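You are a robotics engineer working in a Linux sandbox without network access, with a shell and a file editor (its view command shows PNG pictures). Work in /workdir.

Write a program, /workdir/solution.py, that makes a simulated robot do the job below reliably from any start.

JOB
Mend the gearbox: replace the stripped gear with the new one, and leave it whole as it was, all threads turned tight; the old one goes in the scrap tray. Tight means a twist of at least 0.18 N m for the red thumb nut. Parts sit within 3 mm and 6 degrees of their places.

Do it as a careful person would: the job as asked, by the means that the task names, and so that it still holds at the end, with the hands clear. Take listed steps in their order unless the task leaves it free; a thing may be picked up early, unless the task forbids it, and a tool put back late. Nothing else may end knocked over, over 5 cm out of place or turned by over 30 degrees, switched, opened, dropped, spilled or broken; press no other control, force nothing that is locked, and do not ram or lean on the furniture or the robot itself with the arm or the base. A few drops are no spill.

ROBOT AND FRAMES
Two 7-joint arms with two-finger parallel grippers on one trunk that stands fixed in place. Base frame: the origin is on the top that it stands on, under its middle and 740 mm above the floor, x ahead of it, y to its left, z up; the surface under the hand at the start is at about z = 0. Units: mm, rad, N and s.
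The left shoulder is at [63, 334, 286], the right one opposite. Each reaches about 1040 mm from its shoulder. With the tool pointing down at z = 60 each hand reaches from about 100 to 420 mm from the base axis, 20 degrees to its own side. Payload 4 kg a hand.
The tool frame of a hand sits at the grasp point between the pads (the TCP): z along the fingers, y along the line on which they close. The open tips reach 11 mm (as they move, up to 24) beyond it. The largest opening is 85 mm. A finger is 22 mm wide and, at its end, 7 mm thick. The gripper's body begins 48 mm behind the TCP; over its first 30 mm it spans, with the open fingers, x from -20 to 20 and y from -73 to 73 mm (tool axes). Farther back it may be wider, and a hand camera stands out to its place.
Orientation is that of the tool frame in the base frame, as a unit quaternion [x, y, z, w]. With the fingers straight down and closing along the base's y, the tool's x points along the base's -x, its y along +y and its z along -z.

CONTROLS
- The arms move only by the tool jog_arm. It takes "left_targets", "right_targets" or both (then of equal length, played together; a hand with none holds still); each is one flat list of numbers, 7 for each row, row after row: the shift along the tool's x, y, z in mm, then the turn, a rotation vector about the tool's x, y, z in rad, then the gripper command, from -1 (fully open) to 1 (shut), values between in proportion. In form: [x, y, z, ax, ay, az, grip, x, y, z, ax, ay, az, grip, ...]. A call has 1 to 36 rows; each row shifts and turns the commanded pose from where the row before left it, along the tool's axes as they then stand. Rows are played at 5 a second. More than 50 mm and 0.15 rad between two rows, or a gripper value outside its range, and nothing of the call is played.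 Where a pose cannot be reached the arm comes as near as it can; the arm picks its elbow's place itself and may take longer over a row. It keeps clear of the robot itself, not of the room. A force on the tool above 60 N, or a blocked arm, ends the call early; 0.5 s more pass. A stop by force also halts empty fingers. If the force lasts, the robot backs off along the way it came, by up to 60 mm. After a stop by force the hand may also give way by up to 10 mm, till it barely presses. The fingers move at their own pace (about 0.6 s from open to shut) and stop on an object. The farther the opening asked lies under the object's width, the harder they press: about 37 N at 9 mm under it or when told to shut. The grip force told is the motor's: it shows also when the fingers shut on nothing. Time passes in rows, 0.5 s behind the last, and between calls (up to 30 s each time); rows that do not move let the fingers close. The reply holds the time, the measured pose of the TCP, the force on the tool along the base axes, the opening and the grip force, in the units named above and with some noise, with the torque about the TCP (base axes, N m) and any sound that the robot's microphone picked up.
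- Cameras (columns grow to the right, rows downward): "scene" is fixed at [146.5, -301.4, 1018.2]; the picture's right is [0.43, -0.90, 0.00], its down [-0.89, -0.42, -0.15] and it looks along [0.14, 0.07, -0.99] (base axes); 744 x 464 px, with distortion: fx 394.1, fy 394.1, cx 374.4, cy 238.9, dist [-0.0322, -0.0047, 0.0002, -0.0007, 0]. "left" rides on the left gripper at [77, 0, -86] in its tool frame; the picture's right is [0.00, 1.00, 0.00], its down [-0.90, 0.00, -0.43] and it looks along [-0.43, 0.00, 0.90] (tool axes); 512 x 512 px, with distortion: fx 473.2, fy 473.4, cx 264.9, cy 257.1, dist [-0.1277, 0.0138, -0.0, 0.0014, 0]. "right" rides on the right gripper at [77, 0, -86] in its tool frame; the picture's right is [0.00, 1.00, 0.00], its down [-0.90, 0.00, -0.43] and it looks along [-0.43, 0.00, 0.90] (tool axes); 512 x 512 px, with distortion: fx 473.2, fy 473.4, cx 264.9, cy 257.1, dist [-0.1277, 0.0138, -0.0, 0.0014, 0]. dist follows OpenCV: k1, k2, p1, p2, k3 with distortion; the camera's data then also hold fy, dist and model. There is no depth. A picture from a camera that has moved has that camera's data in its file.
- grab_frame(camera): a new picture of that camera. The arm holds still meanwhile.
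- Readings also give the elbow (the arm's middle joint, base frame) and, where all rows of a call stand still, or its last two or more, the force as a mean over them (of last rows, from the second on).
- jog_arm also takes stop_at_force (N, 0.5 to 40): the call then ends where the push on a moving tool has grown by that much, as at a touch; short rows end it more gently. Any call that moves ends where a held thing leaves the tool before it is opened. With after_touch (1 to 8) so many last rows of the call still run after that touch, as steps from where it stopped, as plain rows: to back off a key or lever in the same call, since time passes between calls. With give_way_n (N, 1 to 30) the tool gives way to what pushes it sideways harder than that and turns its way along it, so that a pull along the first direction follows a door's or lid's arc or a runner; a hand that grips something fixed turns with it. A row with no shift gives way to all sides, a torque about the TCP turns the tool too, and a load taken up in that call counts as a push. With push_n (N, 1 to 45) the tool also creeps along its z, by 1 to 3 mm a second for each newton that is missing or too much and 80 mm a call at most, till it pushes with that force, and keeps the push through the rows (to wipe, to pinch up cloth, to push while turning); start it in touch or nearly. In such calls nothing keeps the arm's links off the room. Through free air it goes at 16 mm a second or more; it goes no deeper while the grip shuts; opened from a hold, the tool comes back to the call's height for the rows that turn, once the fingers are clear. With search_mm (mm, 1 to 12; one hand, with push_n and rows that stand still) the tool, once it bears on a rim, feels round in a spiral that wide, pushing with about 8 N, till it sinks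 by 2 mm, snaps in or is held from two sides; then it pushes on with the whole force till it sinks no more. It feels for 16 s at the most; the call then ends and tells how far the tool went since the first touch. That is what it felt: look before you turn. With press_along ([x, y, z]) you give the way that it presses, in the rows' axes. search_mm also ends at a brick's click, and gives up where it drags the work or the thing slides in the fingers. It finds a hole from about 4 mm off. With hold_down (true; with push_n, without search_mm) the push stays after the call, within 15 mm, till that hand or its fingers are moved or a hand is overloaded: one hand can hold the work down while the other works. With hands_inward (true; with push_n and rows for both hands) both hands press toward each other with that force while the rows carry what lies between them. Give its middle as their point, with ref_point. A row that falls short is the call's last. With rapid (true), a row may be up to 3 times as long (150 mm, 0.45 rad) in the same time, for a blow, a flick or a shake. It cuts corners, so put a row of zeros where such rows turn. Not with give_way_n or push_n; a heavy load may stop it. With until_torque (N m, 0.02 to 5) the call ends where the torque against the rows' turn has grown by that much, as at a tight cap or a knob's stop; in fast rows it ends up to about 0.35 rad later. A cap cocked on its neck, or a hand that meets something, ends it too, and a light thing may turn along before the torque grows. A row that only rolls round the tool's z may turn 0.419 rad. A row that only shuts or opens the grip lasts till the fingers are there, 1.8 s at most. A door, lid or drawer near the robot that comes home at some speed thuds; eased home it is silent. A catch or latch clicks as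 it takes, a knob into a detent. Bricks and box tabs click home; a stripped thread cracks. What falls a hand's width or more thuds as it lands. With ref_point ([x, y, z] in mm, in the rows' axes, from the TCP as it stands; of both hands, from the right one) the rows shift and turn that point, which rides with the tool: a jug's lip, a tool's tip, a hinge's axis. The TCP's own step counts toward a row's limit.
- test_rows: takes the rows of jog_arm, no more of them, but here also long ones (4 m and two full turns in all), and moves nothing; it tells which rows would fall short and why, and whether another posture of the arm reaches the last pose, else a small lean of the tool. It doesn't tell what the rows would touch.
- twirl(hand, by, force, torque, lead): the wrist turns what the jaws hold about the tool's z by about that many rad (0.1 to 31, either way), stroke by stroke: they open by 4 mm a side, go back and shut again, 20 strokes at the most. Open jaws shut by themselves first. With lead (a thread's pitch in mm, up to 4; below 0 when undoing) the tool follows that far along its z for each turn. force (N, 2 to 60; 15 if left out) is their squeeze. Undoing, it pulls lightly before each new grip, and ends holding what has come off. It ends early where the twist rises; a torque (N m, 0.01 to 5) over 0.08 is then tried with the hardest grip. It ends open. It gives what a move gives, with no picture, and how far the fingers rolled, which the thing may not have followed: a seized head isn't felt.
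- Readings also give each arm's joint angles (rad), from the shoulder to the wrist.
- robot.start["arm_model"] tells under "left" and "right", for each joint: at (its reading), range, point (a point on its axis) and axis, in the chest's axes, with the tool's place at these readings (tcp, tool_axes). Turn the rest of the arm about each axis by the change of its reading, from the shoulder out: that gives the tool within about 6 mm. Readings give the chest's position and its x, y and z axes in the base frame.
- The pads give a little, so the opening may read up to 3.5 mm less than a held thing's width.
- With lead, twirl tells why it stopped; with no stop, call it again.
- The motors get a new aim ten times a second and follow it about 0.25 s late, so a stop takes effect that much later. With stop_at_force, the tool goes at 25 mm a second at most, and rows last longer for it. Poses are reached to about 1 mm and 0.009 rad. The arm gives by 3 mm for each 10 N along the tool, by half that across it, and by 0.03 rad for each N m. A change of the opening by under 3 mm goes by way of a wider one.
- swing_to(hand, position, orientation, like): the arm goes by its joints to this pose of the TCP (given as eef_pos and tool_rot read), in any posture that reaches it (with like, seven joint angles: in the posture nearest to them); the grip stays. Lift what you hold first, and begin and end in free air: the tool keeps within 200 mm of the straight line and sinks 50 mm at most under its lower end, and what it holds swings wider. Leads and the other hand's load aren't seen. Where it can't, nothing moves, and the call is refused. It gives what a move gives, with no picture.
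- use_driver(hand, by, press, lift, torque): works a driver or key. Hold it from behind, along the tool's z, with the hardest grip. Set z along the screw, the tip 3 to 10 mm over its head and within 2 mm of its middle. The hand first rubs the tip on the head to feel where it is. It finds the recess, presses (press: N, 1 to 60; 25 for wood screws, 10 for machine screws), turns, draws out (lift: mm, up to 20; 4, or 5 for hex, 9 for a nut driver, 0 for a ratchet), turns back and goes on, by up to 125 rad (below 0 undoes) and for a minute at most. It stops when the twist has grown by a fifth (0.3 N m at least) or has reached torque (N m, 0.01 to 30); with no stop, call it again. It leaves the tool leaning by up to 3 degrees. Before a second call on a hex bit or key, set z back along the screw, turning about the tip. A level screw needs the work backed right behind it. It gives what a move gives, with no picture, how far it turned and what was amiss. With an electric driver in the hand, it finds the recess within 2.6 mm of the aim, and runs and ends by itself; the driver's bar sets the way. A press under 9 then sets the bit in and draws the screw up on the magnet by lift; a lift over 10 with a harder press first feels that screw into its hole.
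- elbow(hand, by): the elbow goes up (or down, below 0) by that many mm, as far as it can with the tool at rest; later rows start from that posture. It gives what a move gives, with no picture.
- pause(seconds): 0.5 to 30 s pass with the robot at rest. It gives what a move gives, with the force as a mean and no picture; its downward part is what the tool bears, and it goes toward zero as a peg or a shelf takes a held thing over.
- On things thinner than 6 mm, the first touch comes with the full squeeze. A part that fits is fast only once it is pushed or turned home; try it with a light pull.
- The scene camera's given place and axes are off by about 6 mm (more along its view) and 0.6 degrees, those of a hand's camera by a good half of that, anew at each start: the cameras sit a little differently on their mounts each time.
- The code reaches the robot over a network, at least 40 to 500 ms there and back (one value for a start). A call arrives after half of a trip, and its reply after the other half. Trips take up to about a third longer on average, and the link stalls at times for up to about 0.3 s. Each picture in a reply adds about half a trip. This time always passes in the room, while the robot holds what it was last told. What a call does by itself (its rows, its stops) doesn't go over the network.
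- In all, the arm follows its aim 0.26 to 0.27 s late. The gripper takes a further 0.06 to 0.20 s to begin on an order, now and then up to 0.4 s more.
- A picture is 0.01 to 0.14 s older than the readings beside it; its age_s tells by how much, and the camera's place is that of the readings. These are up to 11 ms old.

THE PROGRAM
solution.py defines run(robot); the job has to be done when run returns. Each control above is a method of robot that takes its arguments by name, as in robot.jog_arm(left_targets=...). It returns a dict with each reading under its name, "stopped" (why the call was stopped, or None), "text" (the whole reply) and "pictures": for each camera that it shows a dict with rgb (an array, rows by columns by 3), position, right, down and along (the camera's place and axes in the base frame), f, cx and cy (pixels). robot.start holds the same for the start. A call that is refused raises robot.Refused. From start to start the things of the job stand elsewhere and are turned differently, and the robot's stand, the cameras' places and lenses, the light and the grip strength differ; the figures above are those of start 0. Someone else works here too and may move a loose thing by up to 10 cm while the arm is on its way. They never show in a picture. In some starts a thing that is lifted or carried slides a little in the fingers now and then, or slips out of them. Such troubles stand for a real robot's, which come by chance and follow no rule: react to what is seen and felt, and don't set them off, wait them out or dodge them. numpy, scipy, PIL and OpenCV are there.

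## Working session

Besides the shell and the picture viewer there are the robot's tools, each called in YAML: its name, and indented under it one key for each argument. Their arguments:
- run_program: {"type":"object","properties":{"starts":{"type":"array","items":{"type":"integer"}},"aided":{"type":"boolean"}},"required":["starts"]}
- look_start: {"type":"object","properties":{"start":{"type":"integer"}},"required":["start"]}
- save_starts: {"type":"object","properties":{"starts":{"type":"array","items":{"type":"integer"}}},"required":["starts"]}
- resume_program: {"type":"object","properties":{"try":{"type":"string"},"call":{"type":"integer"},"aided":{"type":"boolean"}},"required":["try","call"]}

Start 0 reads:
t: 0.0
left_eef_pos: [452.5, -81.5, 370.6]
left_tool_rot: [0.0, 1.0, 0.0, 0.0]
left_ft_force: [-0.3, 0.1, -1.3]
left_moment: [-0.02, 0.0, -0.03]
left_gripper_width: 85.6
left_finger_force: 0.1
left_joint angles: [0.681, 0.696, -0.374, 0.684, 0.243, 1.791, 2.222]
left_elbow: [270.0, 163.0, 610.4]
right_eef_pos: [455.8, -553.7, 343.6]
right_tool_rot: [0.0, 1.0, 0.0, 0.0]
right_ft_force: [-0.7, 0.3, -0.4]
right_moment: [0.0, -0.02, 0.0]
right_gripper_width: 85.1
right_finger_force: 0.0
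right_joint angles: [-0.098, 0.372, 0.639, 1.339, -0.22, 1.499, -2.423]
right_elbow: [214.8, -352.8, 674.9]
chest position: [-0.1, 0.1, 285.8]
chest axes: [[1.0, 0.0002, 0.0], [-0.0002, 1.0, 0.0], [0.0, 0.0, 1.0]]
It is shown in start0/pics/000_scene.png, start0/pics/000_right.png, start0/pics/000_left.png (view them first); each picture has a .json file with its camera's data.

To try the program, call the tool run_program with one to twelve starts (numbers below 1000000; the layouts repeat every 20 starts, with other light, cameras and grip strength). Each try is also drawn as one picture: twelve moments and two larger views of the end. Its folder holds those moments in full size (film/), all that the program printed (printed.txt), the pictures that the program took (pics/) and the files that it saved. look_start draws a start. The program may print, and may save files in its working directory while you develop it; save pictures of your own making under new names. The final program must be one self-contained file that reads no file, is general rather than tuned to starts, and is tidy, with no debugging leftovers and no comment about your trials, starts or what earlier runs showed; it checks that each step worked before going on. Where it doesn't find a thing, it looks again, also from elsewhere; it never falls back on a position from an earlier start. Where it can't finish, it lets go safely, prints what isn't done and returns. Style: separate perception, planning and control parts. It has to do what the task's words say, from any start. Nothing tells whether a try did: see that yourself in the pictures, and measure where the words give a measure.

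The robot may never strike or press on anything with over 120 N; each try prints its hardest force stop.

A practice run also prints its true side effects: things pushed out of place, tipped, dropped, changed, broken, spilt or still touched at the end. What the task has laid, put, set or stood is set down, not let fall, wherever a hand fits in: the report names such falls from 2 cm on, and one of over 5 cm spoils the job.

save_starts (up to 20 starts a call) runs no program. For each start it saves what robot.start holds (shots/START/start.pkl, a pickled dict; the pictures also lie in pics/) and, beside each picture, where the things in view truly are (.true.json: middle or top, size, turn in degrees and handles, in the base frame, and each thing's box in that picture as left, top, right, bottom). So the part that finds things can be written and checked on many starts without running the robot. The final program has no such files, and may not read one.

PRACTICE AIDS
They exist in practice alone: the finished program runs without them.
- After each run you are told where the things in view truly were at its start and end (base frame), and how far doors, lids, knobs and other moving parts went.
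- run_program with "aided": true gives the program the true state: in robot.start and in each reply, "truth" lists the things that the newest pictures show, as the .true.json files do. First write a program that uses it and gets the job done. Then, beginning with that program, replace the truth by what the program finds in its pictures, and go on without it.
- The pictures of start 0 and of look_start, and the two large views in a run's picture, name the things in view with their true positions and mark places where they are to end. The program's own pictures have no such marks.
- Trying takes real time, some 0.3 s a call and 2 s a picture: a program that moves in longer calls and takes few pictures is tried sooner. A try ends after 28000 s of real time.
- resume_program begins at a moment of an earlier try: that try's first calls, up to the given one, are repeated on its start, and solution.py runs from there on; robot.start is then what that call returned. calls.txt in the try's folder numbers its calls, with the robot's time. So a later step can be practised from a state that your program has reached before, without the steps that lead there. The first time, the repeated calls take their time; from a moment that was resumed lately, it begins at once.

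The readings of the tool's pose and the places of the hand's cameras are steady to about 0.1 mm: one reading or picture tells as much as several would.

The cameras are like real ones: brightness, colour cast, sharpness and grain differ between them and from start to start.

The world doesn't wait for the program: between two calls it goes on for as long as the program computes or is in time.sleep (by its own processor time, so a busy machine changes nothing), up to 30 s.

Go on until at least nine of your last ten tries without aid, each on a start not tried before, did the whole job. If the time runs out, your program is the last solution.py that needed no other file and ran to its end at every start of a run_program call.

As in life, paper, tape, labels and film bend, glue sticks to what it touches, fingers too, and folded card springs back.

```bash
cd /workdir; ls -laR . | head -50; cat start0/pics/*.json; nproc; free -g; python3 -c "import cv2, numpy, scipy; print(cv2.__version__, numpy.__version__, scipy.__version__)"
```

```text
.:
total 16
drwxr-xr-x  4 agent agent 4096 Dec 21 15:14 .
drwxr-xr-x 22 root  root  4096 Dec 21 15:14 ..
drwxr-xr-x  2 agent agent 4096 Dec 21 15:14 pics
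drwxr-xr-x  3 agent agent 4096 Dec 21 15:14 start0

./pics:
total 8
drwxr-xr-x 2 agent agent 4096 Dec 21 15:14 .
drwxr-xr-x 4 agent agent 4096 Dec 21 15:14 ..

./start0:
total 12
drwxr-xr-x 3 agent agent 4096 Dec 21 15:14 .
drwxr-xr-x 4 agent agent 4096 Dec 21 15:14 ..
drwxr-xr-x 2 agent agent 4096 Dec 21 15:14 pics

./start0/pics:
total 1032
drwxr-xr-x 2 agent agent   4096 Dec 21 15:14 .
drwxr-xr-x 3 agent agent   4096 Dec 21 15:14 ..
-rw-r--r-- 1 agent agent    266 Jan  1  1970 000_left.json
-rw-r--r-- 1 agent agent 342483 Jan  1  1970 000_left.png
-rw-r--r-- 1 agent agent    269 Jan  1  1970 000_right.json
-rw-r--r-- 1 agent agent 266853 Jan  1  1970 000_right.png
-rw-r--r-- 1 agent agent    276 Jan  1  1970 000_scene.json
-rw-r--r-- 1 agent agent 418528 Jan  1  1970 000_scene.png
{"position": [376.2, -81.2, 457.0], "right": [-0.0013, 1.0, -0.0], "down": [0.9033, 0.0012, 0.4291], "along": [0.4291, 0.0006, -0.9033], "f": 473.2, "cx": 264.9, "cy": 257.1, "fy": 473.4, "dist": [-0.1277, 0.0138, -0.0, 0.0014, 0], "model": "radial", "age_s": 0.031}{"position": [378.0, -554.5, 429.0], "right": [-0.0018, 1.0, -0.0006], "down": [0.9028, 0.002, 0.4301], "along": [0.4301, 0.0002, -0.9028], "f": 473.2, "cx": 264.9, "cy": 257.1, "fy": 473.4, "dist": [-0.1277, 0.0138, -0.0, 0.0014, 0], "model": "radial", "age_s": 0.045}{"position": [146.5, -301.4, 1018.2], "right": [0.4281, -0.9037, 0.0], "down": [-0.8931, -0.423, -0.1531], "along": [0.1384, 0.0655, -0.9882], "f": 394.1, "cx": 374.4, "cy": 238.9, "fy": 394.1, "dist": [-0.0322, -0.0047, 0.0002, -0.0007, 0], "model": "radial", "age_s": 0.042}2
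               total        used        free      shared  buff/cache   available
Mem:               3           0           3           0           0           3
Swap:              0           0           0
4.12.0 2.3.5 1.16.1
```

View /workdir/start0/pics/000_scene.png

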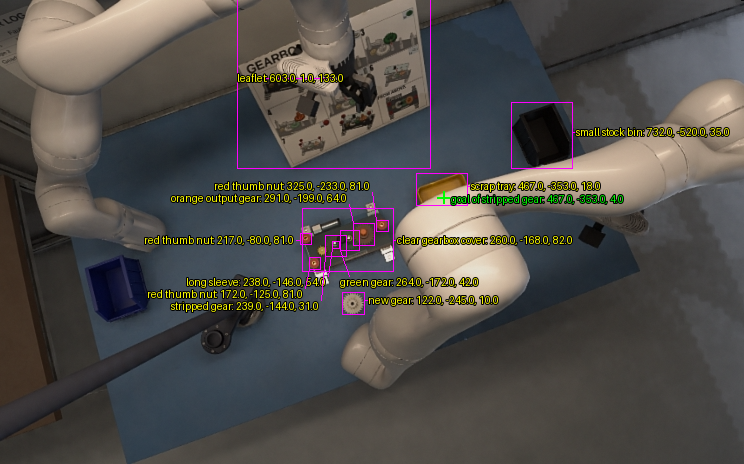

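View /workdir/start0/pics/000_right.png

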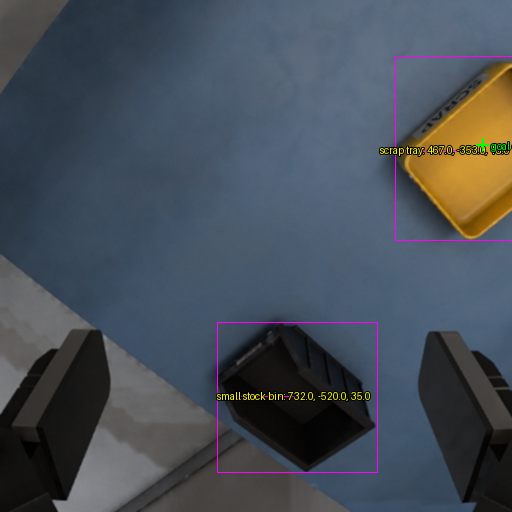

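View /workdir/start0/pics/000_left.png

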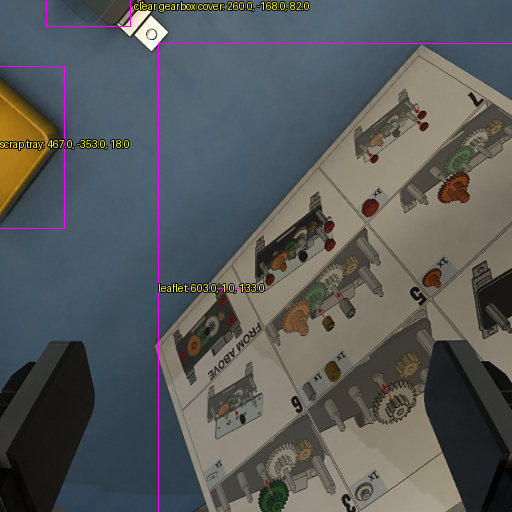

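save_starts:
  starts: [0,1,2,3,4,5,6,7,8,9,10,11,12,13,14,15,16,17,18,19]

```text
shots/0: start.pkl, pics/000_scene.true.json, pics/000_right.true.json, pics/000_left.true.json
shots/1: start.pkl, pics/000_scene.true.json, pics/000_right.true.json, pics/000_left.true.json
shots/2: start.pkl, pics/000_scene.true.json, pics/000_right.true.json, pics/000_left.true.json
shots/3: start.pkl, pics/000_scene.true.json, pics/000_right.true.json, pics/000_left.true.json
shots/4: start.pkl, pics/000_scene.true.json, pics/000_right.true.json, pics/000_left.true.json
shots/5: start.pkl, pics/000_scene.true.json, pics/000_right.true.json, pics/000_left.true.json
shots/6: start.pkl, pics/000_scene.true.json, pics/000_right.true.json, pics/000_left.true.json
shots/7: start.pkl, pics/000_scene.true.json, pics/000_right.true.json, pics/000_left.true.json
shots/8: start.pkl, pics/000_scene.true.json, pics/000_right.true.json, pics/000_left.true.json
shots/9: start.pkl, pics/000_scene.true.json, pics/000_right.true.json, pics/000_left.true.json
shots/10: start.pkl, pics/000_scene.true.json, pics/000_right.true.json, pics/000_left.true.json
shots/11: start.pkl, pics/000_scene.true.json, pics/000_right.true.json, pics/000_left.true.json
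shots/12: start.pkl, pics/000_scene.true.json, pics/000_right.true.json, pics/000_left.true.json
shots/13: start.pkl, pics/000_scene.true.json, pics/000_right.true.json, pics/000_left.true.json
shots/14: start.pkl, pics/000_scene.true.json, pics/000_right.true.json, pics/000_left.true.json
shots/15: start.pkl, pics/000_scene.true.json, pics/000_right.true.json, pics/000_left.true.json
shots/16: start.pkl, pics/000_scene.true.json, pics/000_right.true.json, pics/000_left.true.json
shots/17: start.pkl, pics/000_scene.true.json, pics/000_right.true.json, pics/000_left.true.json
shots/18: start.pkl, pics/000_scene.true.json, pics/000_right.true.json, pics/000_left.true.json
shots/19: start.pkl, pics/000_scene.true.json, pics/000_right.true.json, pics/000_left.true.json
```

```bash
cd /workdir; ls -R shots/0; cat shots/0/pics/000_scene.true.json; echo; python3 -c "
import pickle
s=pickle.load(open('shots/0/start.pkl','rb'))
for k,v in s.items():
    if k=='pictures':
        for c,p in v.items(): print(c,{a:(b if a!='rgb' else b.shape) for a,b in p.items()})
    else: print(k,repr(v))
"
```

```text
shots/0:
pics
start.pkl

shots/0/pics:
000_left.json
000_left.png
000_left.true.json
000_right.json
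000_right.png
000_right.true.json
000_scene.json
000_scene.png
000_scene.true.json
{"time_s": 0.0, "things": [{"name": "new gear", "centre": [122.0, -245.0, 10.0], "size": [56.0, 56.0, 20.0], "yaw": -51.0, "tilt": 0, "foot_top_z": [0.0, 20.0], "box": [342, 292, 364, 314]}, {"name": "green gear", "centre": [264.0, -172.0, 42.0], "size": [52.0, 52.0, 20.0], "yaw": -45.0, "tilt": 0, "foot_top_z": [32.0, 52.0], "box": [340, 230, 359, 250]}, {"name": "orange output gear", "centre": [291.0, -199.0, 64.0], "size": [56.0, 56.0, 42.0], "yaw": -45.0, "tilt": 0, "foot_top_z": [43.0, 85.0], "box": [353, 223, 374, 245]}, {"name": "long sleeve", "centre": [238.0, -146.0, 54.0], "size": [15.0, 15.0, 25.0], "yaw": -45.0, "tilt": 0, "foot_top_z": [41.0, 66.0], "box": [332, 241, 339, 248]}, {"name": "clear gearbox cover", "centre": [260.0, -168.0, 82.0], "size": [212.0, 92.0, 29.0], "yaw": -45.0, "tilt": 0, "foot_top_z": [67.0, 96.0], "box": [302, 208, 393, 271]}, {"name": "red thumb nut", "centre": [172.0, -125.0, 81.0], "size": [26.0, 26.0, 18.0], "yaw": -45.0, "tilt": 0, "foot_top_z": [72.0, 90.0], "box": [309, 257, 320, 269]}, {"name": "red thumb nut", "centre": [217.0, -80.0, 81.0], "size": [26.0, 26.0, 18.0], "yaw": -45.0, "tilt": 0, "foot_top_z": [72.0, 90.0], "box": [300, 233, 311, 244]}, {"name": "red thumb nut", "centre": [325.0, -233.0, 81.0], "size": [26.0, 26.0, 18.0], "yaw": -45.0, "tilt": 0, "foot_top_z": [72.0, 90.0], "box": [376, 220, 388, 231]}, {"name": "stripped gear", "centre": [239.0, -144.0, 31.0], "size": [56.0, 52.0, 20.0], "yaw": -45.0, "tilt": 0, "foot_top_z": [21.0, 41.0], "box": [325, 235, 346, 256]}, {"name": "scrap tray", "top": [467.0, -353.0, 4.0], "size": [118.0, 98.0], "yaw": -45.0}, {"name": "leaflet", "centre": [603.0, 1.0, 133.0], "size": [420.0, 193.0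, 265.0], "yaw": -40.0, "tilt": 0, "foot_top_z": [0.0, 265.0], "box": [237, -8, 430, 168]}, {"name": "scrap tray", "centre": [467.0, -353.0, 18.0], "size": [130.0, 110.0, 35.0], "yaw": -45.0, "tilt": 0, "foot_top_z": [0.0, 35.0], "box": [416, 173, 467, 205]}, {"name": "small stock bin", "centre": [732.0, -520.0, 35.0], "size": [100.0, 140.0, 70.0], "yaw": -45.0, "tilt": 0, "foot_top_z": [0.0, 70.0], "box": [511, 102, 572, 168]}]}
stopped None
text 't: 0.0\nleft_eef_pos: [452.5, -81.5, 370.6]\nleft_tool_rot: [0.0, 1.0, 0.0, 0.0]\nleft_ft_force: [-0.3, 0.1, -1.3]\nleft_moment: [-0.02, 0.0, -0.03]\nleft_gripper_width: 85.6\nleft_finger_force: 0.1\nleft_joint angles: [0.681, 0.696, -0.374, 0.684, 0.243, 1.791, 2.222]\nleft_elbow: [270.0, 163.0, 610.4]\nright_eef_pos: [455.8, -553.7, 343.6]\nright_tool_rot: [0.0, 1.0, 0.0, 0.0]\nright_ft_force: [-0.7, 0.3, -0.4]\nright_moment: [0.0, -0.02, 0.0]\nright_gripper_width: 85.1\nright_finger_force: 0.0\nright_joint angles: [-0.098, 0.372, 0.639, 1.339, -0.22, 1.499, -2.423]\nright_elbow: [214.8, -352.8, 674.9]\nchest position: [-0.1, 0.1, 285.8]\nchest axes: [[1.0, 0.0002, 0.0], [-0.0002, 1.0, 0.0], [0.0, 0.0, 1.0]]'
t 0.0
left_eef_pos [452.5, -81.5, 370.6]
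left_tool_rot [0.0, 1.0, 0.0, 0.0]
left_ft_force [-0.3, 0.1, -1.3]
left_moment [-0.02, 0.0, -0.03]
left_gripper_width 85.6
left_finger_force 0.1
left_joint angles [0.681, 0.696, -0.374, 0.684, 0.243, 1.791, 2.222]
left_elbow [270.0, 163.0, 610.4]
right_eef_pos [455.8, -553.7, 343.6]
right_tool_rot [0.0, 1.0, 0.0, 0.0]
right_ft_force [-0.7, 0.3, -0.4]
right_moment [0.0, -0.02, 0.0]
right_gripper_width 85.1
right_finger_force 0.0
right_joint angles [-0.098, 0.372, 0.639, 1.339, -0.22, 1.499, -2.423]
right_elbow [214.8, -352.8, 674.9]
chest position [-0.1, 0.1, 285.8]
chest axes [[1.0, 0.0002, 0.0], [-0.0002, 1.0, 0.0], [0.0, 0.0, 1.0]]
scene {'position': array([ 146.5, -301.4, 1018.2]), 'right': array([ 0.4281, -0.9037,  0.    ]), 'down': array([-0.8931, -0.423 , -0.1531]), 'along': array([ 0.1384,  0.0655, -0.9882]), 'f': 394.1, 'cx': 374.4, 'cy': 238.9, 'fy': 394.1, 'dist': array([-0.0322, -0.0047,  0.0002, -0.0007,  0.    ]), 'model': 'radial', 'age_s': 0.042, 'rgb': (464, 744, 3)}
right {'position': array([ 378. , -554.5,  429. ]), 'right': array([-1.8e-03,  1.0e+00, -6.0e-04]), 'down': array([0.9028, 0.002 , 0.4301]), 'along': array([ 4.301e-01,  2.000e-04, -9.028e-01]), 'f': 473.2, 'cx': 264.9, 'cy': 257.1, 'fy': 473.4, 'dist': array([-0.1277,  0.0138, -0.    ,  0.0014,  0.    ]), 'model': 'radial', 'age_s': 0.045, 'rgb': (512, 512, 3)}
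left {'position': array([376.2, -81.2, 457. ]), 'right': array([-0.0013,  1.    , -0.    ]), 'down': array([0.9033, 0.0012, 0.4291]), 'along': array([ 4.291e-01,  6.000e-04, -9.033e-01]), 'f': 473.2, 'cx': 264.9, 'cy': 257.1, 'fy': 473.4, 'dist': array([-0.1277,  0.0138, -0.    ,  0.0014,  0.    ]), 'model': 'radial', 'age_s': 0.031, 'rgb': (512, 512, 3)}
arm_model {'left': {'at': [0.6805, 0.69551, -0.37367, 0.68469, 0.24208, 1.78984, 2.22198], 'range': [[-3.05433, 3.05433], [-2.19911, 2.19911], [-3.05433, 3.05433], [0.03491, 2.53073], [-3.05433, 3.05433], [-2.04204, 2.04204], [-3.05433, 3.05433]], 'point': [[60.0, 330.0, -128.3], [63.4, 334.2, 0.0], [172.2, 254.3, 161.5], [271.8, 166.0, 324.5], [390.1, 0.7, 371.3], [452.7, -81.6, 394.4], [452.5, -81.7, 226.9]], 'axis': [[0.0, 0.0, -1.0], [0.6292, 0.7773, 0.0], [0.4981, -0.4032, 0.7677], [0.8036, 0.5474, -0.2339], [0.5919, -0.7761, 0.2173], [0.7951, 0.6064, 0.0], [0.0, 0.0001, -1.0]], 'slides': [False, False, False, False, False, False, False], 'tcp': [452.5, -81.7, 84.9], 'tool_axes': [[-1.0, -0.0003, 0.0], [-0.0003, 1.0, 0.0001], [0.0, 0.0001, -1.0]]}, 'right': {'at': [-0.09774, 0.37193, 0.63931, 1.33937, -0.21904, 1.49941, -2.42217], 'range': [[-3.05433, 3.05433], [-2.19911, 2.19911], [-3.05433, 3.05433], [0.03491, 2.53073], [-3.05433, 3.05433], [-2.04204, 2.04204], [-3.05433, 3.05433]], 'point': [[60.0, -330.0, -128.3], [59.5, -335.3, 0.0], [134.9, -349.1, 196.0], [215.1, -351.9, 390.6], [375.5, -484.0, 374.6], [455.2, -553.5, 367.2], [455.4, -553.5, 199.8]], 'axis': [[0.0, 0.0, 1.0], [0.0975, 0.9952, 0.0], [-0.3617, 0.0354, -0.9316], [0.6314, 0.7445, -0.2168], [-0.7506, 0.657, 0.0702], [0.6586, 0.7525, 0.0], [-0.0009, 0.0007, 1.0]], 'slides': [False, False, False, False, False, False, False], 'tcp': [455.5, -553.6,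 57.7], 'tool_axes': [[-1.0, -0.0005, -0.0009], [-0.0004, 1.0, -0.0007], [0.0009, -0.0007, -1.0]]}}
```

```bash
cd /workdir; mkdir -p dev; python3 -c "
import cv2,numpy as np
for k in range(2):
  ims=[cv2.imread(f'shots/{i}/pics/000_scene.png') for i in range(k*10,k*10+10)]
  print([i.shape for i in ims])
  for j,i in enumerate(ims): cv2.putText(i,str(j+k*10),(10,30),0,1,(0,255,255),2)
  ims=[cv2.resize(i,(620,387)) for i in ims]+[np.zeros((387,620,3),np.uint8)]*2
  cv2.imwrite(f'dev/all{k}.png',np.vstack([np.hstack(ims[r*3:r*3+3]) for r in range(4)]))
"
```

```text
[(464, 744, 3), (464, 744, 3), (464, 744, 3), (464, 744, 3), (464, 744, 3), (464, 744, 3), (464, 744, 3), (464, 744, 3), (464, 744, 3), (464, 744, 3)]
[(464, 744, 3), (464, 744, 3), (464, 744, 3), (464, 744, 3), (464, 744, 3), (464, 744, 3), (464, 744, 3), (464, 744, 3), (464, 744, 3), (464, 744, 3)]
```

View /workdir/dev/all0.png

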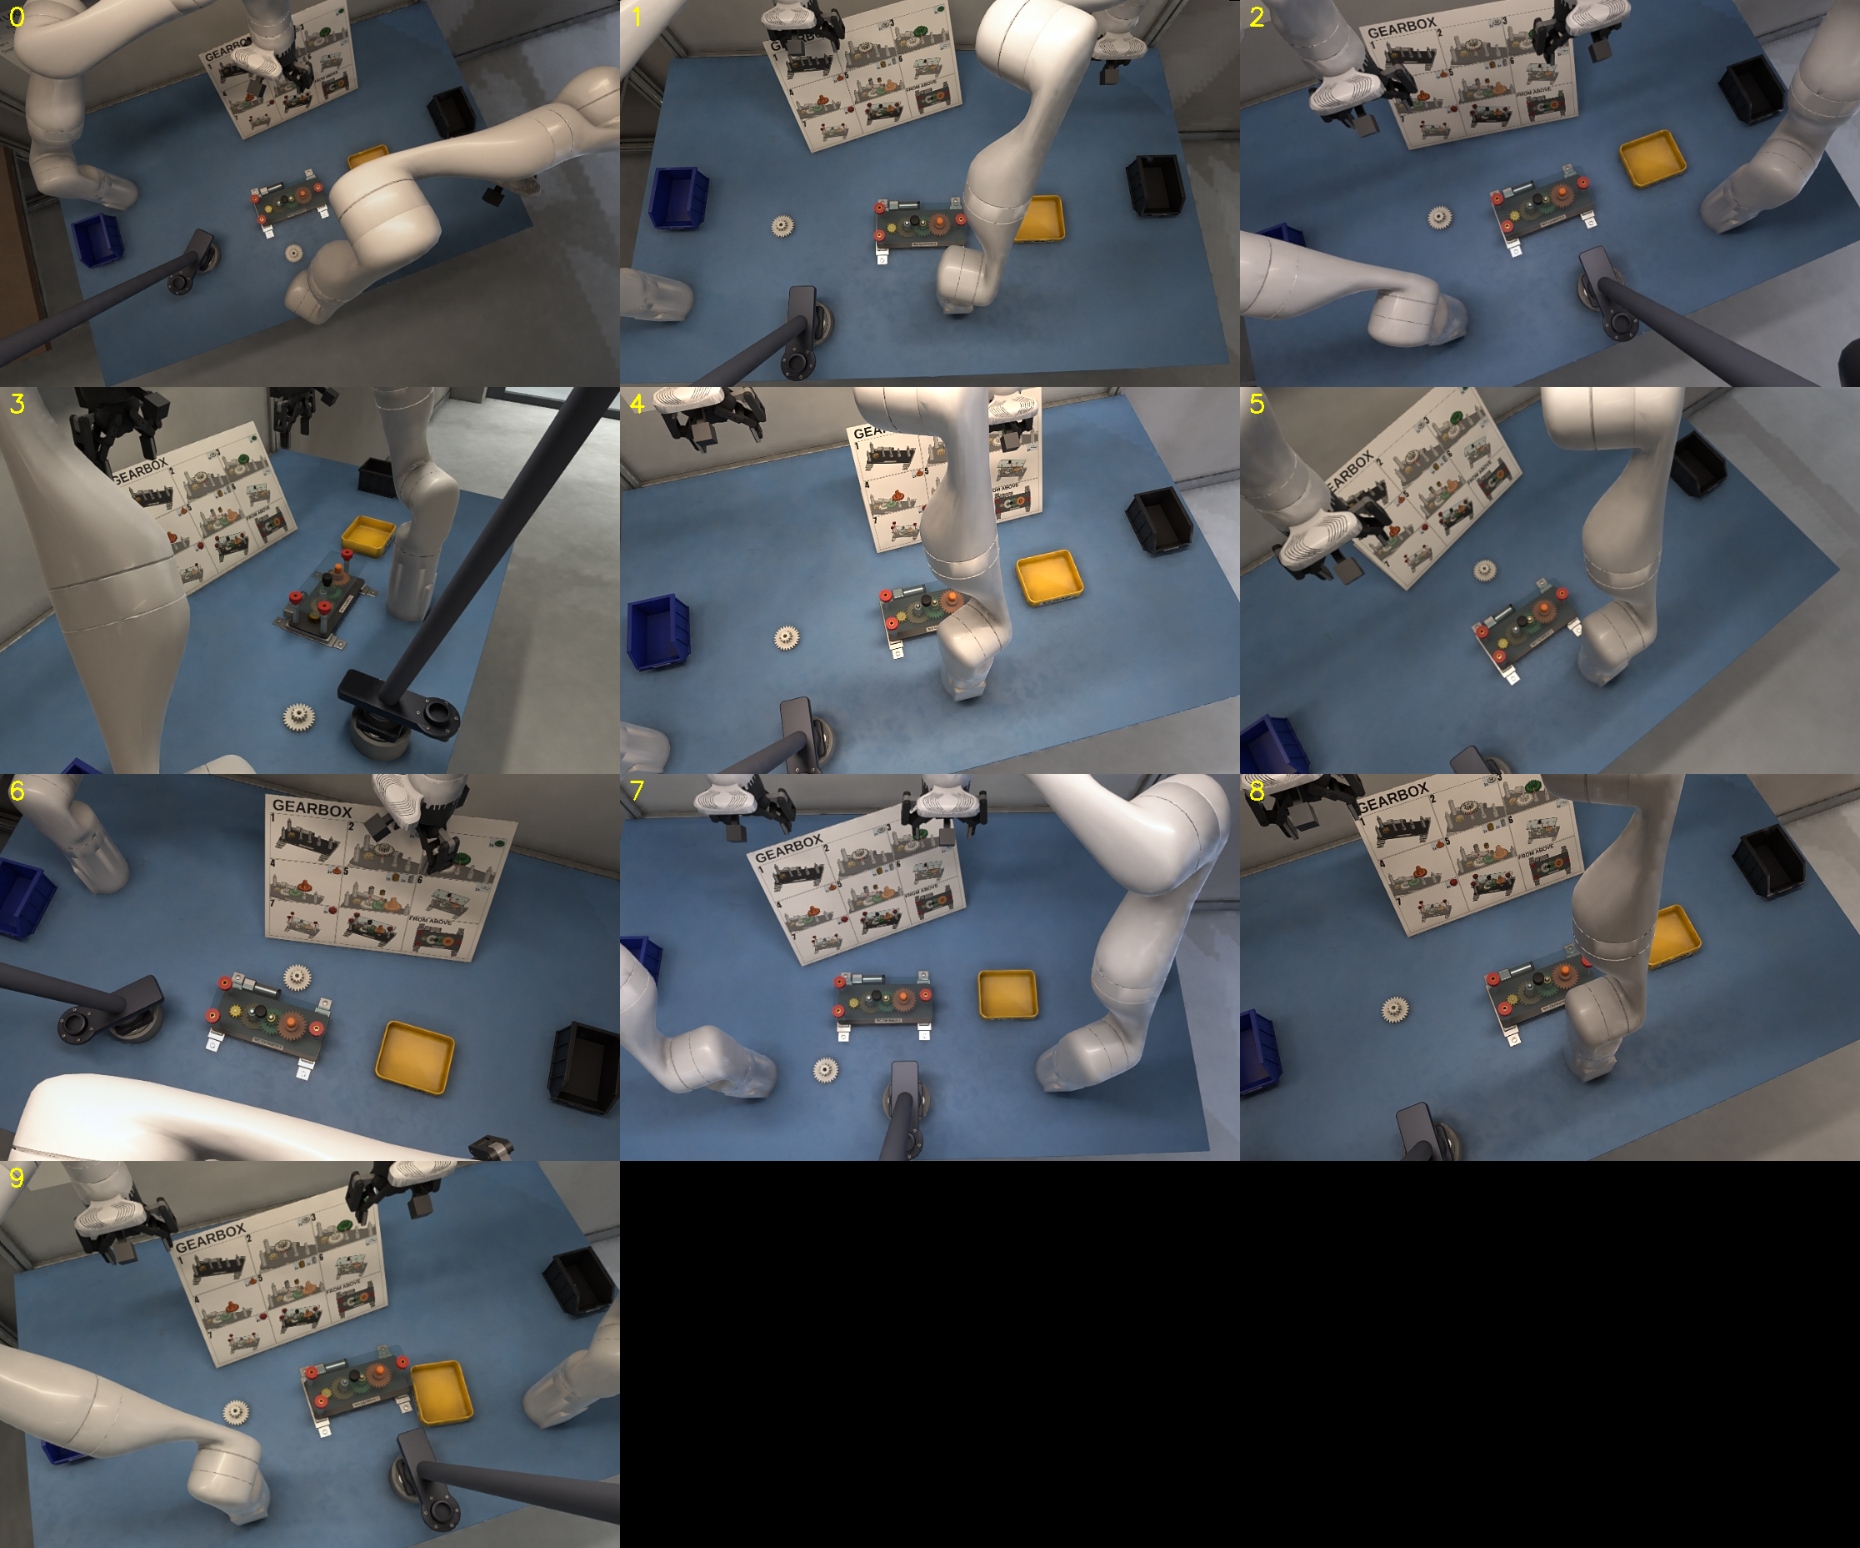

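View /workdir/dev/all1.png

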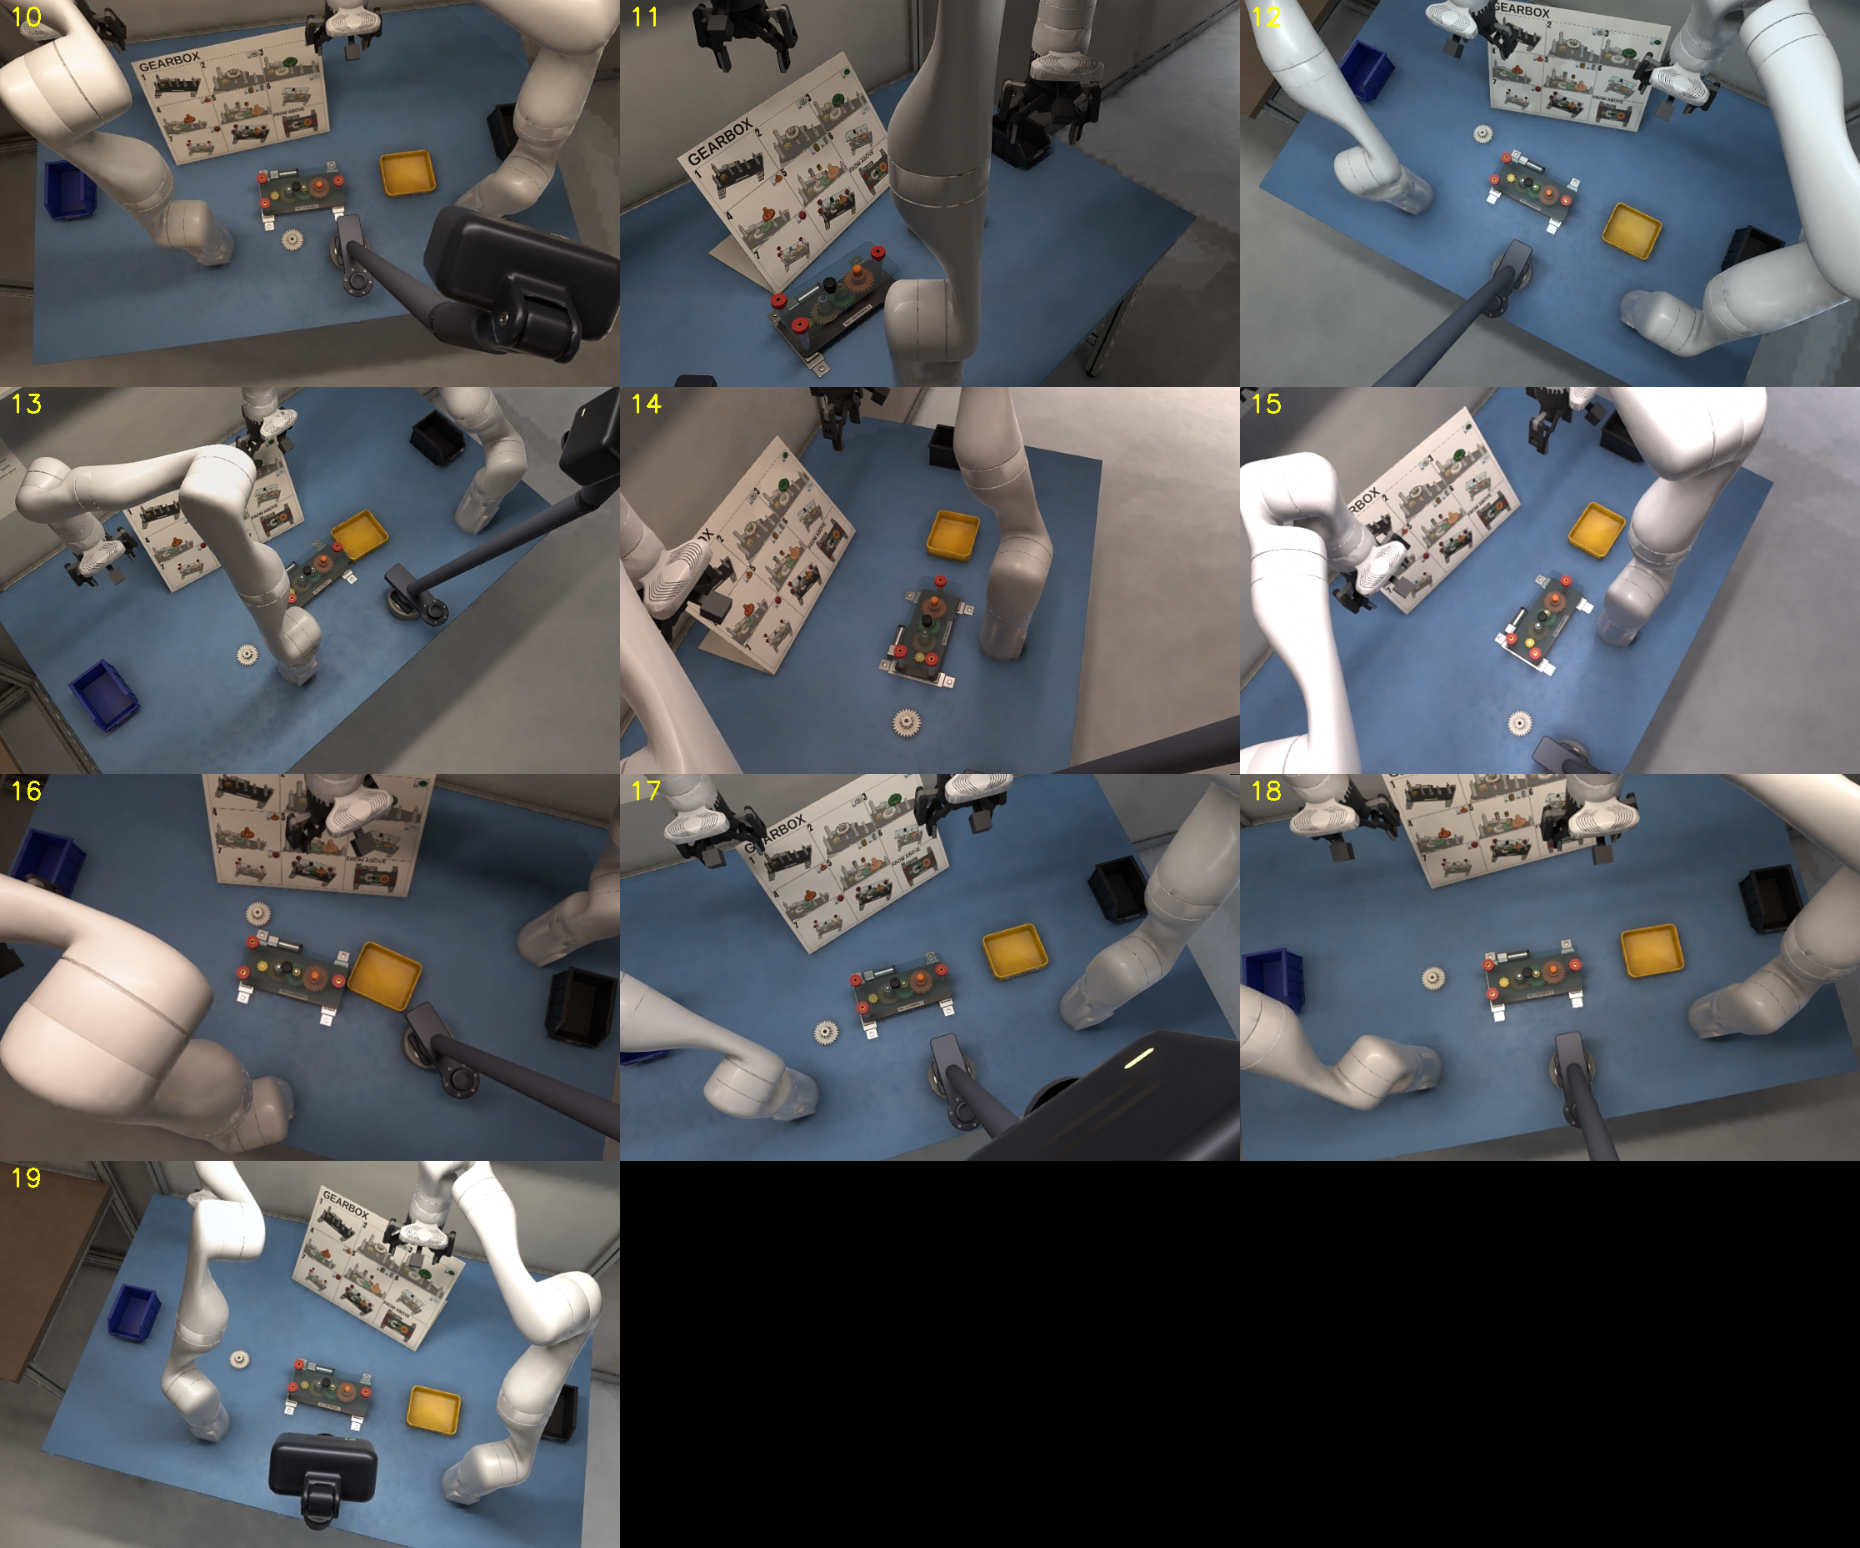

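```bash
cd /workdir; python3 -c "
import json,pickle
for i in range(20):
    s=pickle.load(open(f'shots/{i}/start.pkl','rb'))
    print('==',i,s['left_eef_pos'],s['right_eef_pos'],s['left_tool_rot'],s['right_tool_rot'],s['chest position'],s['pictures']['scene']['position'],s['pictures']['scene']['f'], s['pictures']['right']['f'])
    d={}
    for c in ['scene','left','right']:
      for t in json.load(open(f'shots/{i}/pics/000_{c}.true.json'))['things']:
        if 'centre' in t: d[(t['name'],tuple(t['centre']))]=t
    print('   ','; '.join(f\"{t['name']} {[int(x) for x in t['centre']]} {int(t['yaw'])}\" for t in d.values()))
"
```

```text
== 0 [452.5, -81.5, 370.6] [455.8, -553.7, 343.6] [0.0, 1.0, 0.0, 0.0] [0.0, 1.0, 0.0, 0.0] [-0.1, 0.1, 285.8] [ 146.5 -301.4 1018.2] 394.1 473.2
    new gear [122, -245, 10] -51; green gear [264, -172, 42] -45; orange output gear [291, -199, 64] -45; long sleeve [238, -146, 54] -45; clear gearbox cover [260, -168, 82] -45; red thumb nut [172, -125, 81] -45; red thumb nut [217, -80, 81] -45; red thumb nut [325, -233, 81] -45; stripped gear [239, -144, 31] -45; leaflet [603, 1, 133] -40; scrap tray [467, -353, 18] -45; small stock bin [732, -520, 35] -45
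== 1 [541.9, -39.8, 281.3] [462.1, -593.8, 287.0] [0.0, 1.0, 0.0, 0.0] [0.0, 1.0, 0.0, 0.0] [0.1, 0.0, 285.9] [ -45.7 -267.5 1041.5] 523.8 473.2
    new gear [233, 85, 10] -177; green gear [215, -258, 42] -90; orange output gear [215, -296, 64] -90; long sleeve [215, -221, 54] -90; short sleeve [215, -258, 59] -90; clear gearbox cover [215, -252, 82] -90; red thumb nut [183, -160, 81] -90; red thumb nut [247, -160, 81] -90; red thumb nut [215, -344, 81] -90; stripped gear [217, -221, 31] -90; leaflet [584, -142, 133] -71; scrap tray [230, -530, 18] -90; small stock bin [300, -835, 35] -90
== 2 [373.5, 268.1, 336.5] [368.7, -75.2, 334.9] [0.0, 1.0, 0.0, 0.0] [0.0, 1.0, 0.0, 0.0] [-0.1, -0.1, 285.8] [-53.3 127.6 972.2] 521.1 473.2
    new gear [279, 278, 10] -8; green gear [215, 42, 42] -90; orange output gear [215, 4, 64] -90; long sleeve [215, 79, 54] -90; short sleeve [215, 42, 59] -90; clear gearbox cover [215, 48, 82] -90; red thumb nut [183, 140, 81] -90; red thumb nut [247, 140, 81] -90; red thumb nut [215, -44, 81] -90; stripped gear [217, 79, 31] -90; leaflet [531, 77, 133] -99; scrap tray [230, -230, 18] -90
== 3 [459.4, -18.7, 381.1] [392.4, -433.8, 290.6] [0.0, 1.0, 0.0, 0.0] [0.0, 1.0, 0.0, 0.0] [-0.1, 0.1, 285.8] [-89.6 454.5 696.9] 553.3 473.2
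    new gear [135, 36, 10] 77; green gear [215, -258, 42] -90; orange output gear [215, -296, 64] -90; long sleeve [215, -221, 54] -90; short sleeve [215, -258, 59] -90; clear gearbox cover [215, -252, 82] -90; red thumb nut [183, -160, 81] -90; red thumb nut [247, -160, 81] -90; red thumb nut [215, -344, 81] -90; stripped gear [217, -221, 31] -90; leaflet [565, -312, 133] -104; scrap tray [230, -530, 18] -90
== 4 [459.7, -12.6, 381.1] [418.8, -466.8, 282.7] [0.001, 1.0, 0.0, 0.0] [0.0, 1.0, 0.0, 0.0] [-0.2, -0.0, 285.7] [-149.4 -220.5  993.8] 563.6 473.2
    new gear [235, 22, 10] -180; green gear [215, -308, 42] -90; orange output gear [215, -346, 64] -90; long sleeve [215, -271, 54] -90; short sleeve [215, -308, 59] -90; clear gearbox cover [215, -302, 82] -90; red thumb nut [183, -210, 81] -90; red thumb nut [247, -210, 81] -90; stripped gear [217, -271, 31] -90; leaflet [499, -418, 133] -88; scrap tray [230, -580, 18] -90
== 5 [369.9, -68.7, 380.9] [407.8, -541.9, 310.3] [0.0, 1.0, 0.0, 0.0] [0.0, 1.0, 0.0, 0.0] [-0.1, 0.0, 285.8] [ -12.  -154.3  954.9] 514.2 473.2
    new gear [391, -249, 10] 150; green gear [215, -258, 42] -90; orange output gear [215, -296, 64] -90; long sleeve [215, -221, 54] -90; short sleeve [215, -258, 59] -90; clear gearbox cover [215, -252, 82] -90; red thumb nut [183, -160, 81] -90; red thumb nut [247, -160, 81] -90; red thumb nut [215, -344, 81] -90; stripped gear [217, -221, 31] -90; leaflet [604, -253, 133] -76; small stock bin [300, -835, 35] -90
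== 6 [541.2, -49.4, 283.5] [348.3, -521.5, 372.9] [0.0, 1.0, 0.0, 0.0] [0.0, 1.0, 0.0, 0.0] [-0.0, 0.1, 285.9] [ 195.8 -372.5  979.6] 618.7 473.2
    new gear [313, -72, 10] 116; green gear [228, -136, 42] -45; orange output gear [255, -163, 64] -45; long sleeve [203, -111, 54] -45; short sleeve [228, -136, 59] -45; clear gearbox cover [224, -132, 82] -45; red thumb nut [136, -90, 81] -45; red thumb nut [182, -45, 81] -45; red thumb nut [289, -197, 81] -45; stripped gear [204, -109, 31] -45; leaflet [521, -6, 133] -35; scrap tray [431, -318, 18] -45
== 7 [479.8, 255.7, 311.5] [452.6, -80.9, 332.4] [0.001, 1.0, 0.0, 0.0] [0.0, 1.0, 0.001, 0.0] [-0.3, 0.0, 285.9] [ -58.5  -44.7 1060.8] 570.7 473.2
    new gear [70, 178, 10] -120; green gear [215, 42, 42] -90; orange output gear [215, 4, 64] -90; long sleeve [215, 79, 54] -90; short sleeve [215, 42, 59] -90; clear gearbox cover [215, 48, 82] -90; red thumb nut [183, 140, 81] -90; red thumb nut [247, 140, 81] -90; red thumb nut [215, -44, 81] -90; stripped gear [217, 79, 31] -90; leaflet [475, 82, 133] -70; scrap tray [230, -230, 18] -90
== 8 [457.0, -50.5, 381.1] [403.2, -507.3, 354.9] [0.001, 1.0, 0.0, 0.0] [0.0, 1.0, 0.0, 0.0] [0.1, -0.1, 285.8] [-124.3 -181.1  979.9] 601.6 473.2
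    new gear [292, -6, 10] -172; green gear [215, -308, 42] -90; orange output gear [215, -346, 64] -90; long sleeve [215, -271, 54] -90; short sleeve [215, -308, 59] -90; clear gearbox cover [215, -302, 82] -90; red thumb nut [183, -210, 81] -90; red thumb nut [247, -210, 81] -90; red thumb nut [215, -394, 81] -90; stripped gear [217, -271, 31] -90; leaflet [541, -283, 133] -89; scrap tray [230, -580, 18] -90
== 9 [447.9, 379.0, 327.6] [375.1, -29.4, 366.6] [0.0, 1.0, 0.0, 0.001] [0.001, 1.0, 0.0, 0.0] [0.0, 0.1, 285.8] [-105.2  244.4  992.9] 581.5 473.2
    new gear [237, 310, 10] 72; green gear [215, 42, 42] -90; orange output gear [215, 4, 64] -90; long sleeve [215, 79, 54] -90; short sleeve [215, 42, 59] -90; clear gearbox cover [215, 48, 82] -90; red thumb nut [183, 140, 81] -90; red thumb nut [247, 140, 81] -90; red thumb nut [215, -44, 81] -90; stripped gear [217, 79, 31] -90; leaflet [464, 127, 133] -85; small stock bin [300, 635, 35] -90; scrap tray [148, -116, 18] 172
== 10 [403.5, 456.4, 375.0] [375.6, -19.2, 326.6] [0.0, 1.0, 0.0, 0.0] [0.0, 1.0, 0.0, 0.0] [0.1, -0.1, 285.8] [-136.8  110.1 1103.7] 523.1 473.2
    new gear [50, 137, 10] 31; green gear [165, 92, 42] -90; orange output gear [165, 54, 64] -90; long sleeve [165, 129, 54] -90; short sleeve [165, 92, 59] -90; clear gearbox cover [165, 98, 82] -90; red thumb nut [133, 190, 81] -90; red thumb nut [197, 190, 81] -90; red thumb nut [165, 6, 81] -90; stripped gear [167, 129, 31] -90; leaflet [407, 218, 133] -84; scrap tray [180, -180, 18] -90; small stock bin [250, 685, 35] -90
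== 11 [457.8, -43.4, 381.6] [379.8, -499.0, 310.3] [0.0, 1.0, -0.001, 0.001] [0.0, 1.0, 0.0, 0.0] [-0.0, 0.1, 285.8] [-261.9 -336.9  790.2] 618.7 473.2
    green gear [264, -172, 42] -45; orange output gear [291, -199, 64] -45; long sleeve [238, -146, 54] -45; short sleeve [264, -172, 59] -45; clear gearbox cover [260, -168, 82] -45; red thumb nut [172, -125, 81] -45; red thumb nut [217, -80, 81] -45; red thumb nut [325, -233, 81] -45; stripped gear [239, -144, 31] -45; leaflet [513, -70, 133] -31; scrap tray [467, -353, 18] -45
== 12 [394.4, 237.2, 305.8] [437.8, -140.5, 330.1] [-0.001, 1.0, 0.0, 0.001] [0.0, 1.0, 0.0, 0.0] [0.0, -0.0, 285.7] [ 53.5 -81.3 999.5] 447.9 473.2
    new gear [296, 251, 10] 142; green gear [215, 42, 42] -90; orange output gear [215, 4, 64] -90; long sleeve [215, 79, 54] -90; short sleeve [215, 42, 59] -90; clear gearbox cover [215, 48, 82] -90; red thumb nut [183, 140, 81] -90; red thumb nut [247, 140, 81] -90; red thumb nut [215, -44, 81] -90; stripped gear [217, 79, 31] -90; leaflet [528, 96, 133] -74; scrap tray [230, -230, 18] -90
== 13 [429.6, 531.9, 282.4] [451.6, 86.8, 282.0] [0.0, 1.0, 0.0, 0.0] [0.001, 1.0, 0.0, 0.0] [-0.1, -0.0, 286.0] [-188.4  515.6 1302.4] 618.7 473.2
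    new gear [163, 407, 10] 110; green gear [215, 142, 42] -90; orange output gear [215, 104, 64] -90; long sleeve [215, 179, 54] -90; clear gearbox cover [215, 148, 82] -90; red thumb nut [183, 240, 81] -90; red thumb nut [215, 56, 81] -90; stripped gear [217, 179, 31] -90; leaflet [492, 232, 133] -99; small stock bin [300, 735, 35] -90; scrap tray [221, -37, 18] 82
== 14 [458.7, -30.8, 381.0] [457.7, -548.8, 309.6] [0.0, 1.0, 0.0, 0.0] [0.0, 1.0, 0.0, 0.0] [-0.0, -0.1, 285.9] [ 85.3 154.6 912.4] 549.3 473.2
    new gear [203, -101, 10] -35; green gear [215, -308, 42] -90; orange output gear [215, -346, 64] -90; long sleeve [215, -271, 54] -90; clear gearbox cover [215, -302, 82] -90; red thumb nut [183, -210, 81] -90; red thumb nut [247, -210, 81] -90; red thumb nut [215, -394, 81] -90; stripped gear [217, -271, 31] -90; leaflet [586, -336, 133] -93; scrap tray [230, -580, 18] -90
== 15 [450.3, -91.9, 311.6] [353.7, -510.3, 346.8] [0.001, 1.0, 0.0, 0.0] [0.0, 1.0, 0.0, 0.0] [0.2, -0.0, 285.8] [  66.8  -25.2 1032.4] 511.7 473.2
    new gear [135, -17, 10] -13; green gear [215, -258, 42] -90; orange output gear [215, -296, 64] -90; long sleeve [215, -221, 54] -90; clear gearbox cover [215, -252, 82] -90; red thumb nut [183, -160, 81] -90; red thumb nut [247, -160, 81] -90; red thumb nut [215, -344, 81] -90; stripped gear [217, -221, 31] -90; leaflet [578, -306, 133] -99; scrap tray [230, -530, 18] -90
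== 16 [430.1, 470.7, 366.9] [376.0, 17.0, 298.5] [0.0, 1.0, 0.0, 0.0] [0.0, 1.0, 0.001, 0.0] [0.0, 0.1, 285.9] [ 76.3 214.  969.8] 558.6 473.2
    new gear [418, 166, 10] 135; green gear [253, 161, 42] -135; orange output gear [225, 134, 64] -135; long sleeve [278, 186, 54] -135; short sleeve [253, 161, 59] -135; clear gearbox cover [257, 165, 82] -135; red thumb nut [299, 252, 81] -135; red thumb nut [344, 207, 81] -135; red thumb nut [192, 100, 81] -135; stripped gear [280, 185, 31] -135; leaflet [488, -18, 133] -125; scrap tray [161, 4, 18] 35
== 17 [467.9, 276.9, 304.2] [357.9, -116.3, 372.0] [0.0, 1.0, 0.0, 0.001] [0.001, 1.0, 0.0, 0.0] [0.1, 0.1, 285.7] [-90.8  61.2 985.5] 523.9 473.2
    new gear [176, 239, 10] -150; green gear [215, 42, 42] -90; orange output gear [215, 4, 64] -90; long sleeve [215, 79, 54] -90; short sleeve [215, 42, 59] -90; clear gearbox cover [215, 48, 82] -90; red thumb nut [183, 140, 81] -90; red thumb nut [247, 140, 81] -90; red thumb nut [215, -44, 81] -90; stripped gear [217, 79, 31] -90; leaflet [533, 70, 133] -71; scrap tray [230, -230, 18] -90
== 18 [456.6, 294.9, 306.8] [368.0, -77.6, 340.4] [0.0, 1.0, 0.0, 0.0] [0.0, 1.0, 0.0, 0.0] [-0.2, 0.1, 285.8] [ 16.3  41.4 998.1] 521.1 473.2
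    new gear [257, 279, 10] -176; green gear [215, 42, 42] -90; orange output gear [215, 4, 64] -90; long sleeve [215, 79, 54] -90; short sleeve [215, 42, 59] -90; clear gearbox cover [215, 48, 82] -90; red thumb nut [183, 140, 81] -90; red thumb nut [247, 140, 81] -90; red thumb nut [215, -44, 81] -90; stripped gear [217, 79, 31] -90; leaflet [598, 60, 133] -84; scrap tray [230, -230, 18] -90
== 19 [495.6, 383.9, 279.3] [454.2, -73.4, 372.8] [0.0, 1.0, 0.0, 0.0] [0.001, 1.0, 0.001, 0.0] [0.0, -0.0, 285.8] [-213.1   -4.5 1339.6] 618.7 473.2
    new gear [251, 313, 10] -177; green gear [215, 42, 42] -90; orange output gear [215, 4, 64] -90; long sleeve [215, 79, 54] -90; short sleeve [215, 42, 59] -90; clear gearbox cover [215, 48, 82] -90; red thumb nut [183, 140, 81] -90; red thumb nut [247, 140, 81] -90; red thumb nut [215, -44, 81] -90; stripped gear [217, 79, 31] -90; leaflet [555, 8, 133] -110; small stock bin [300, 635, 35] -90
```

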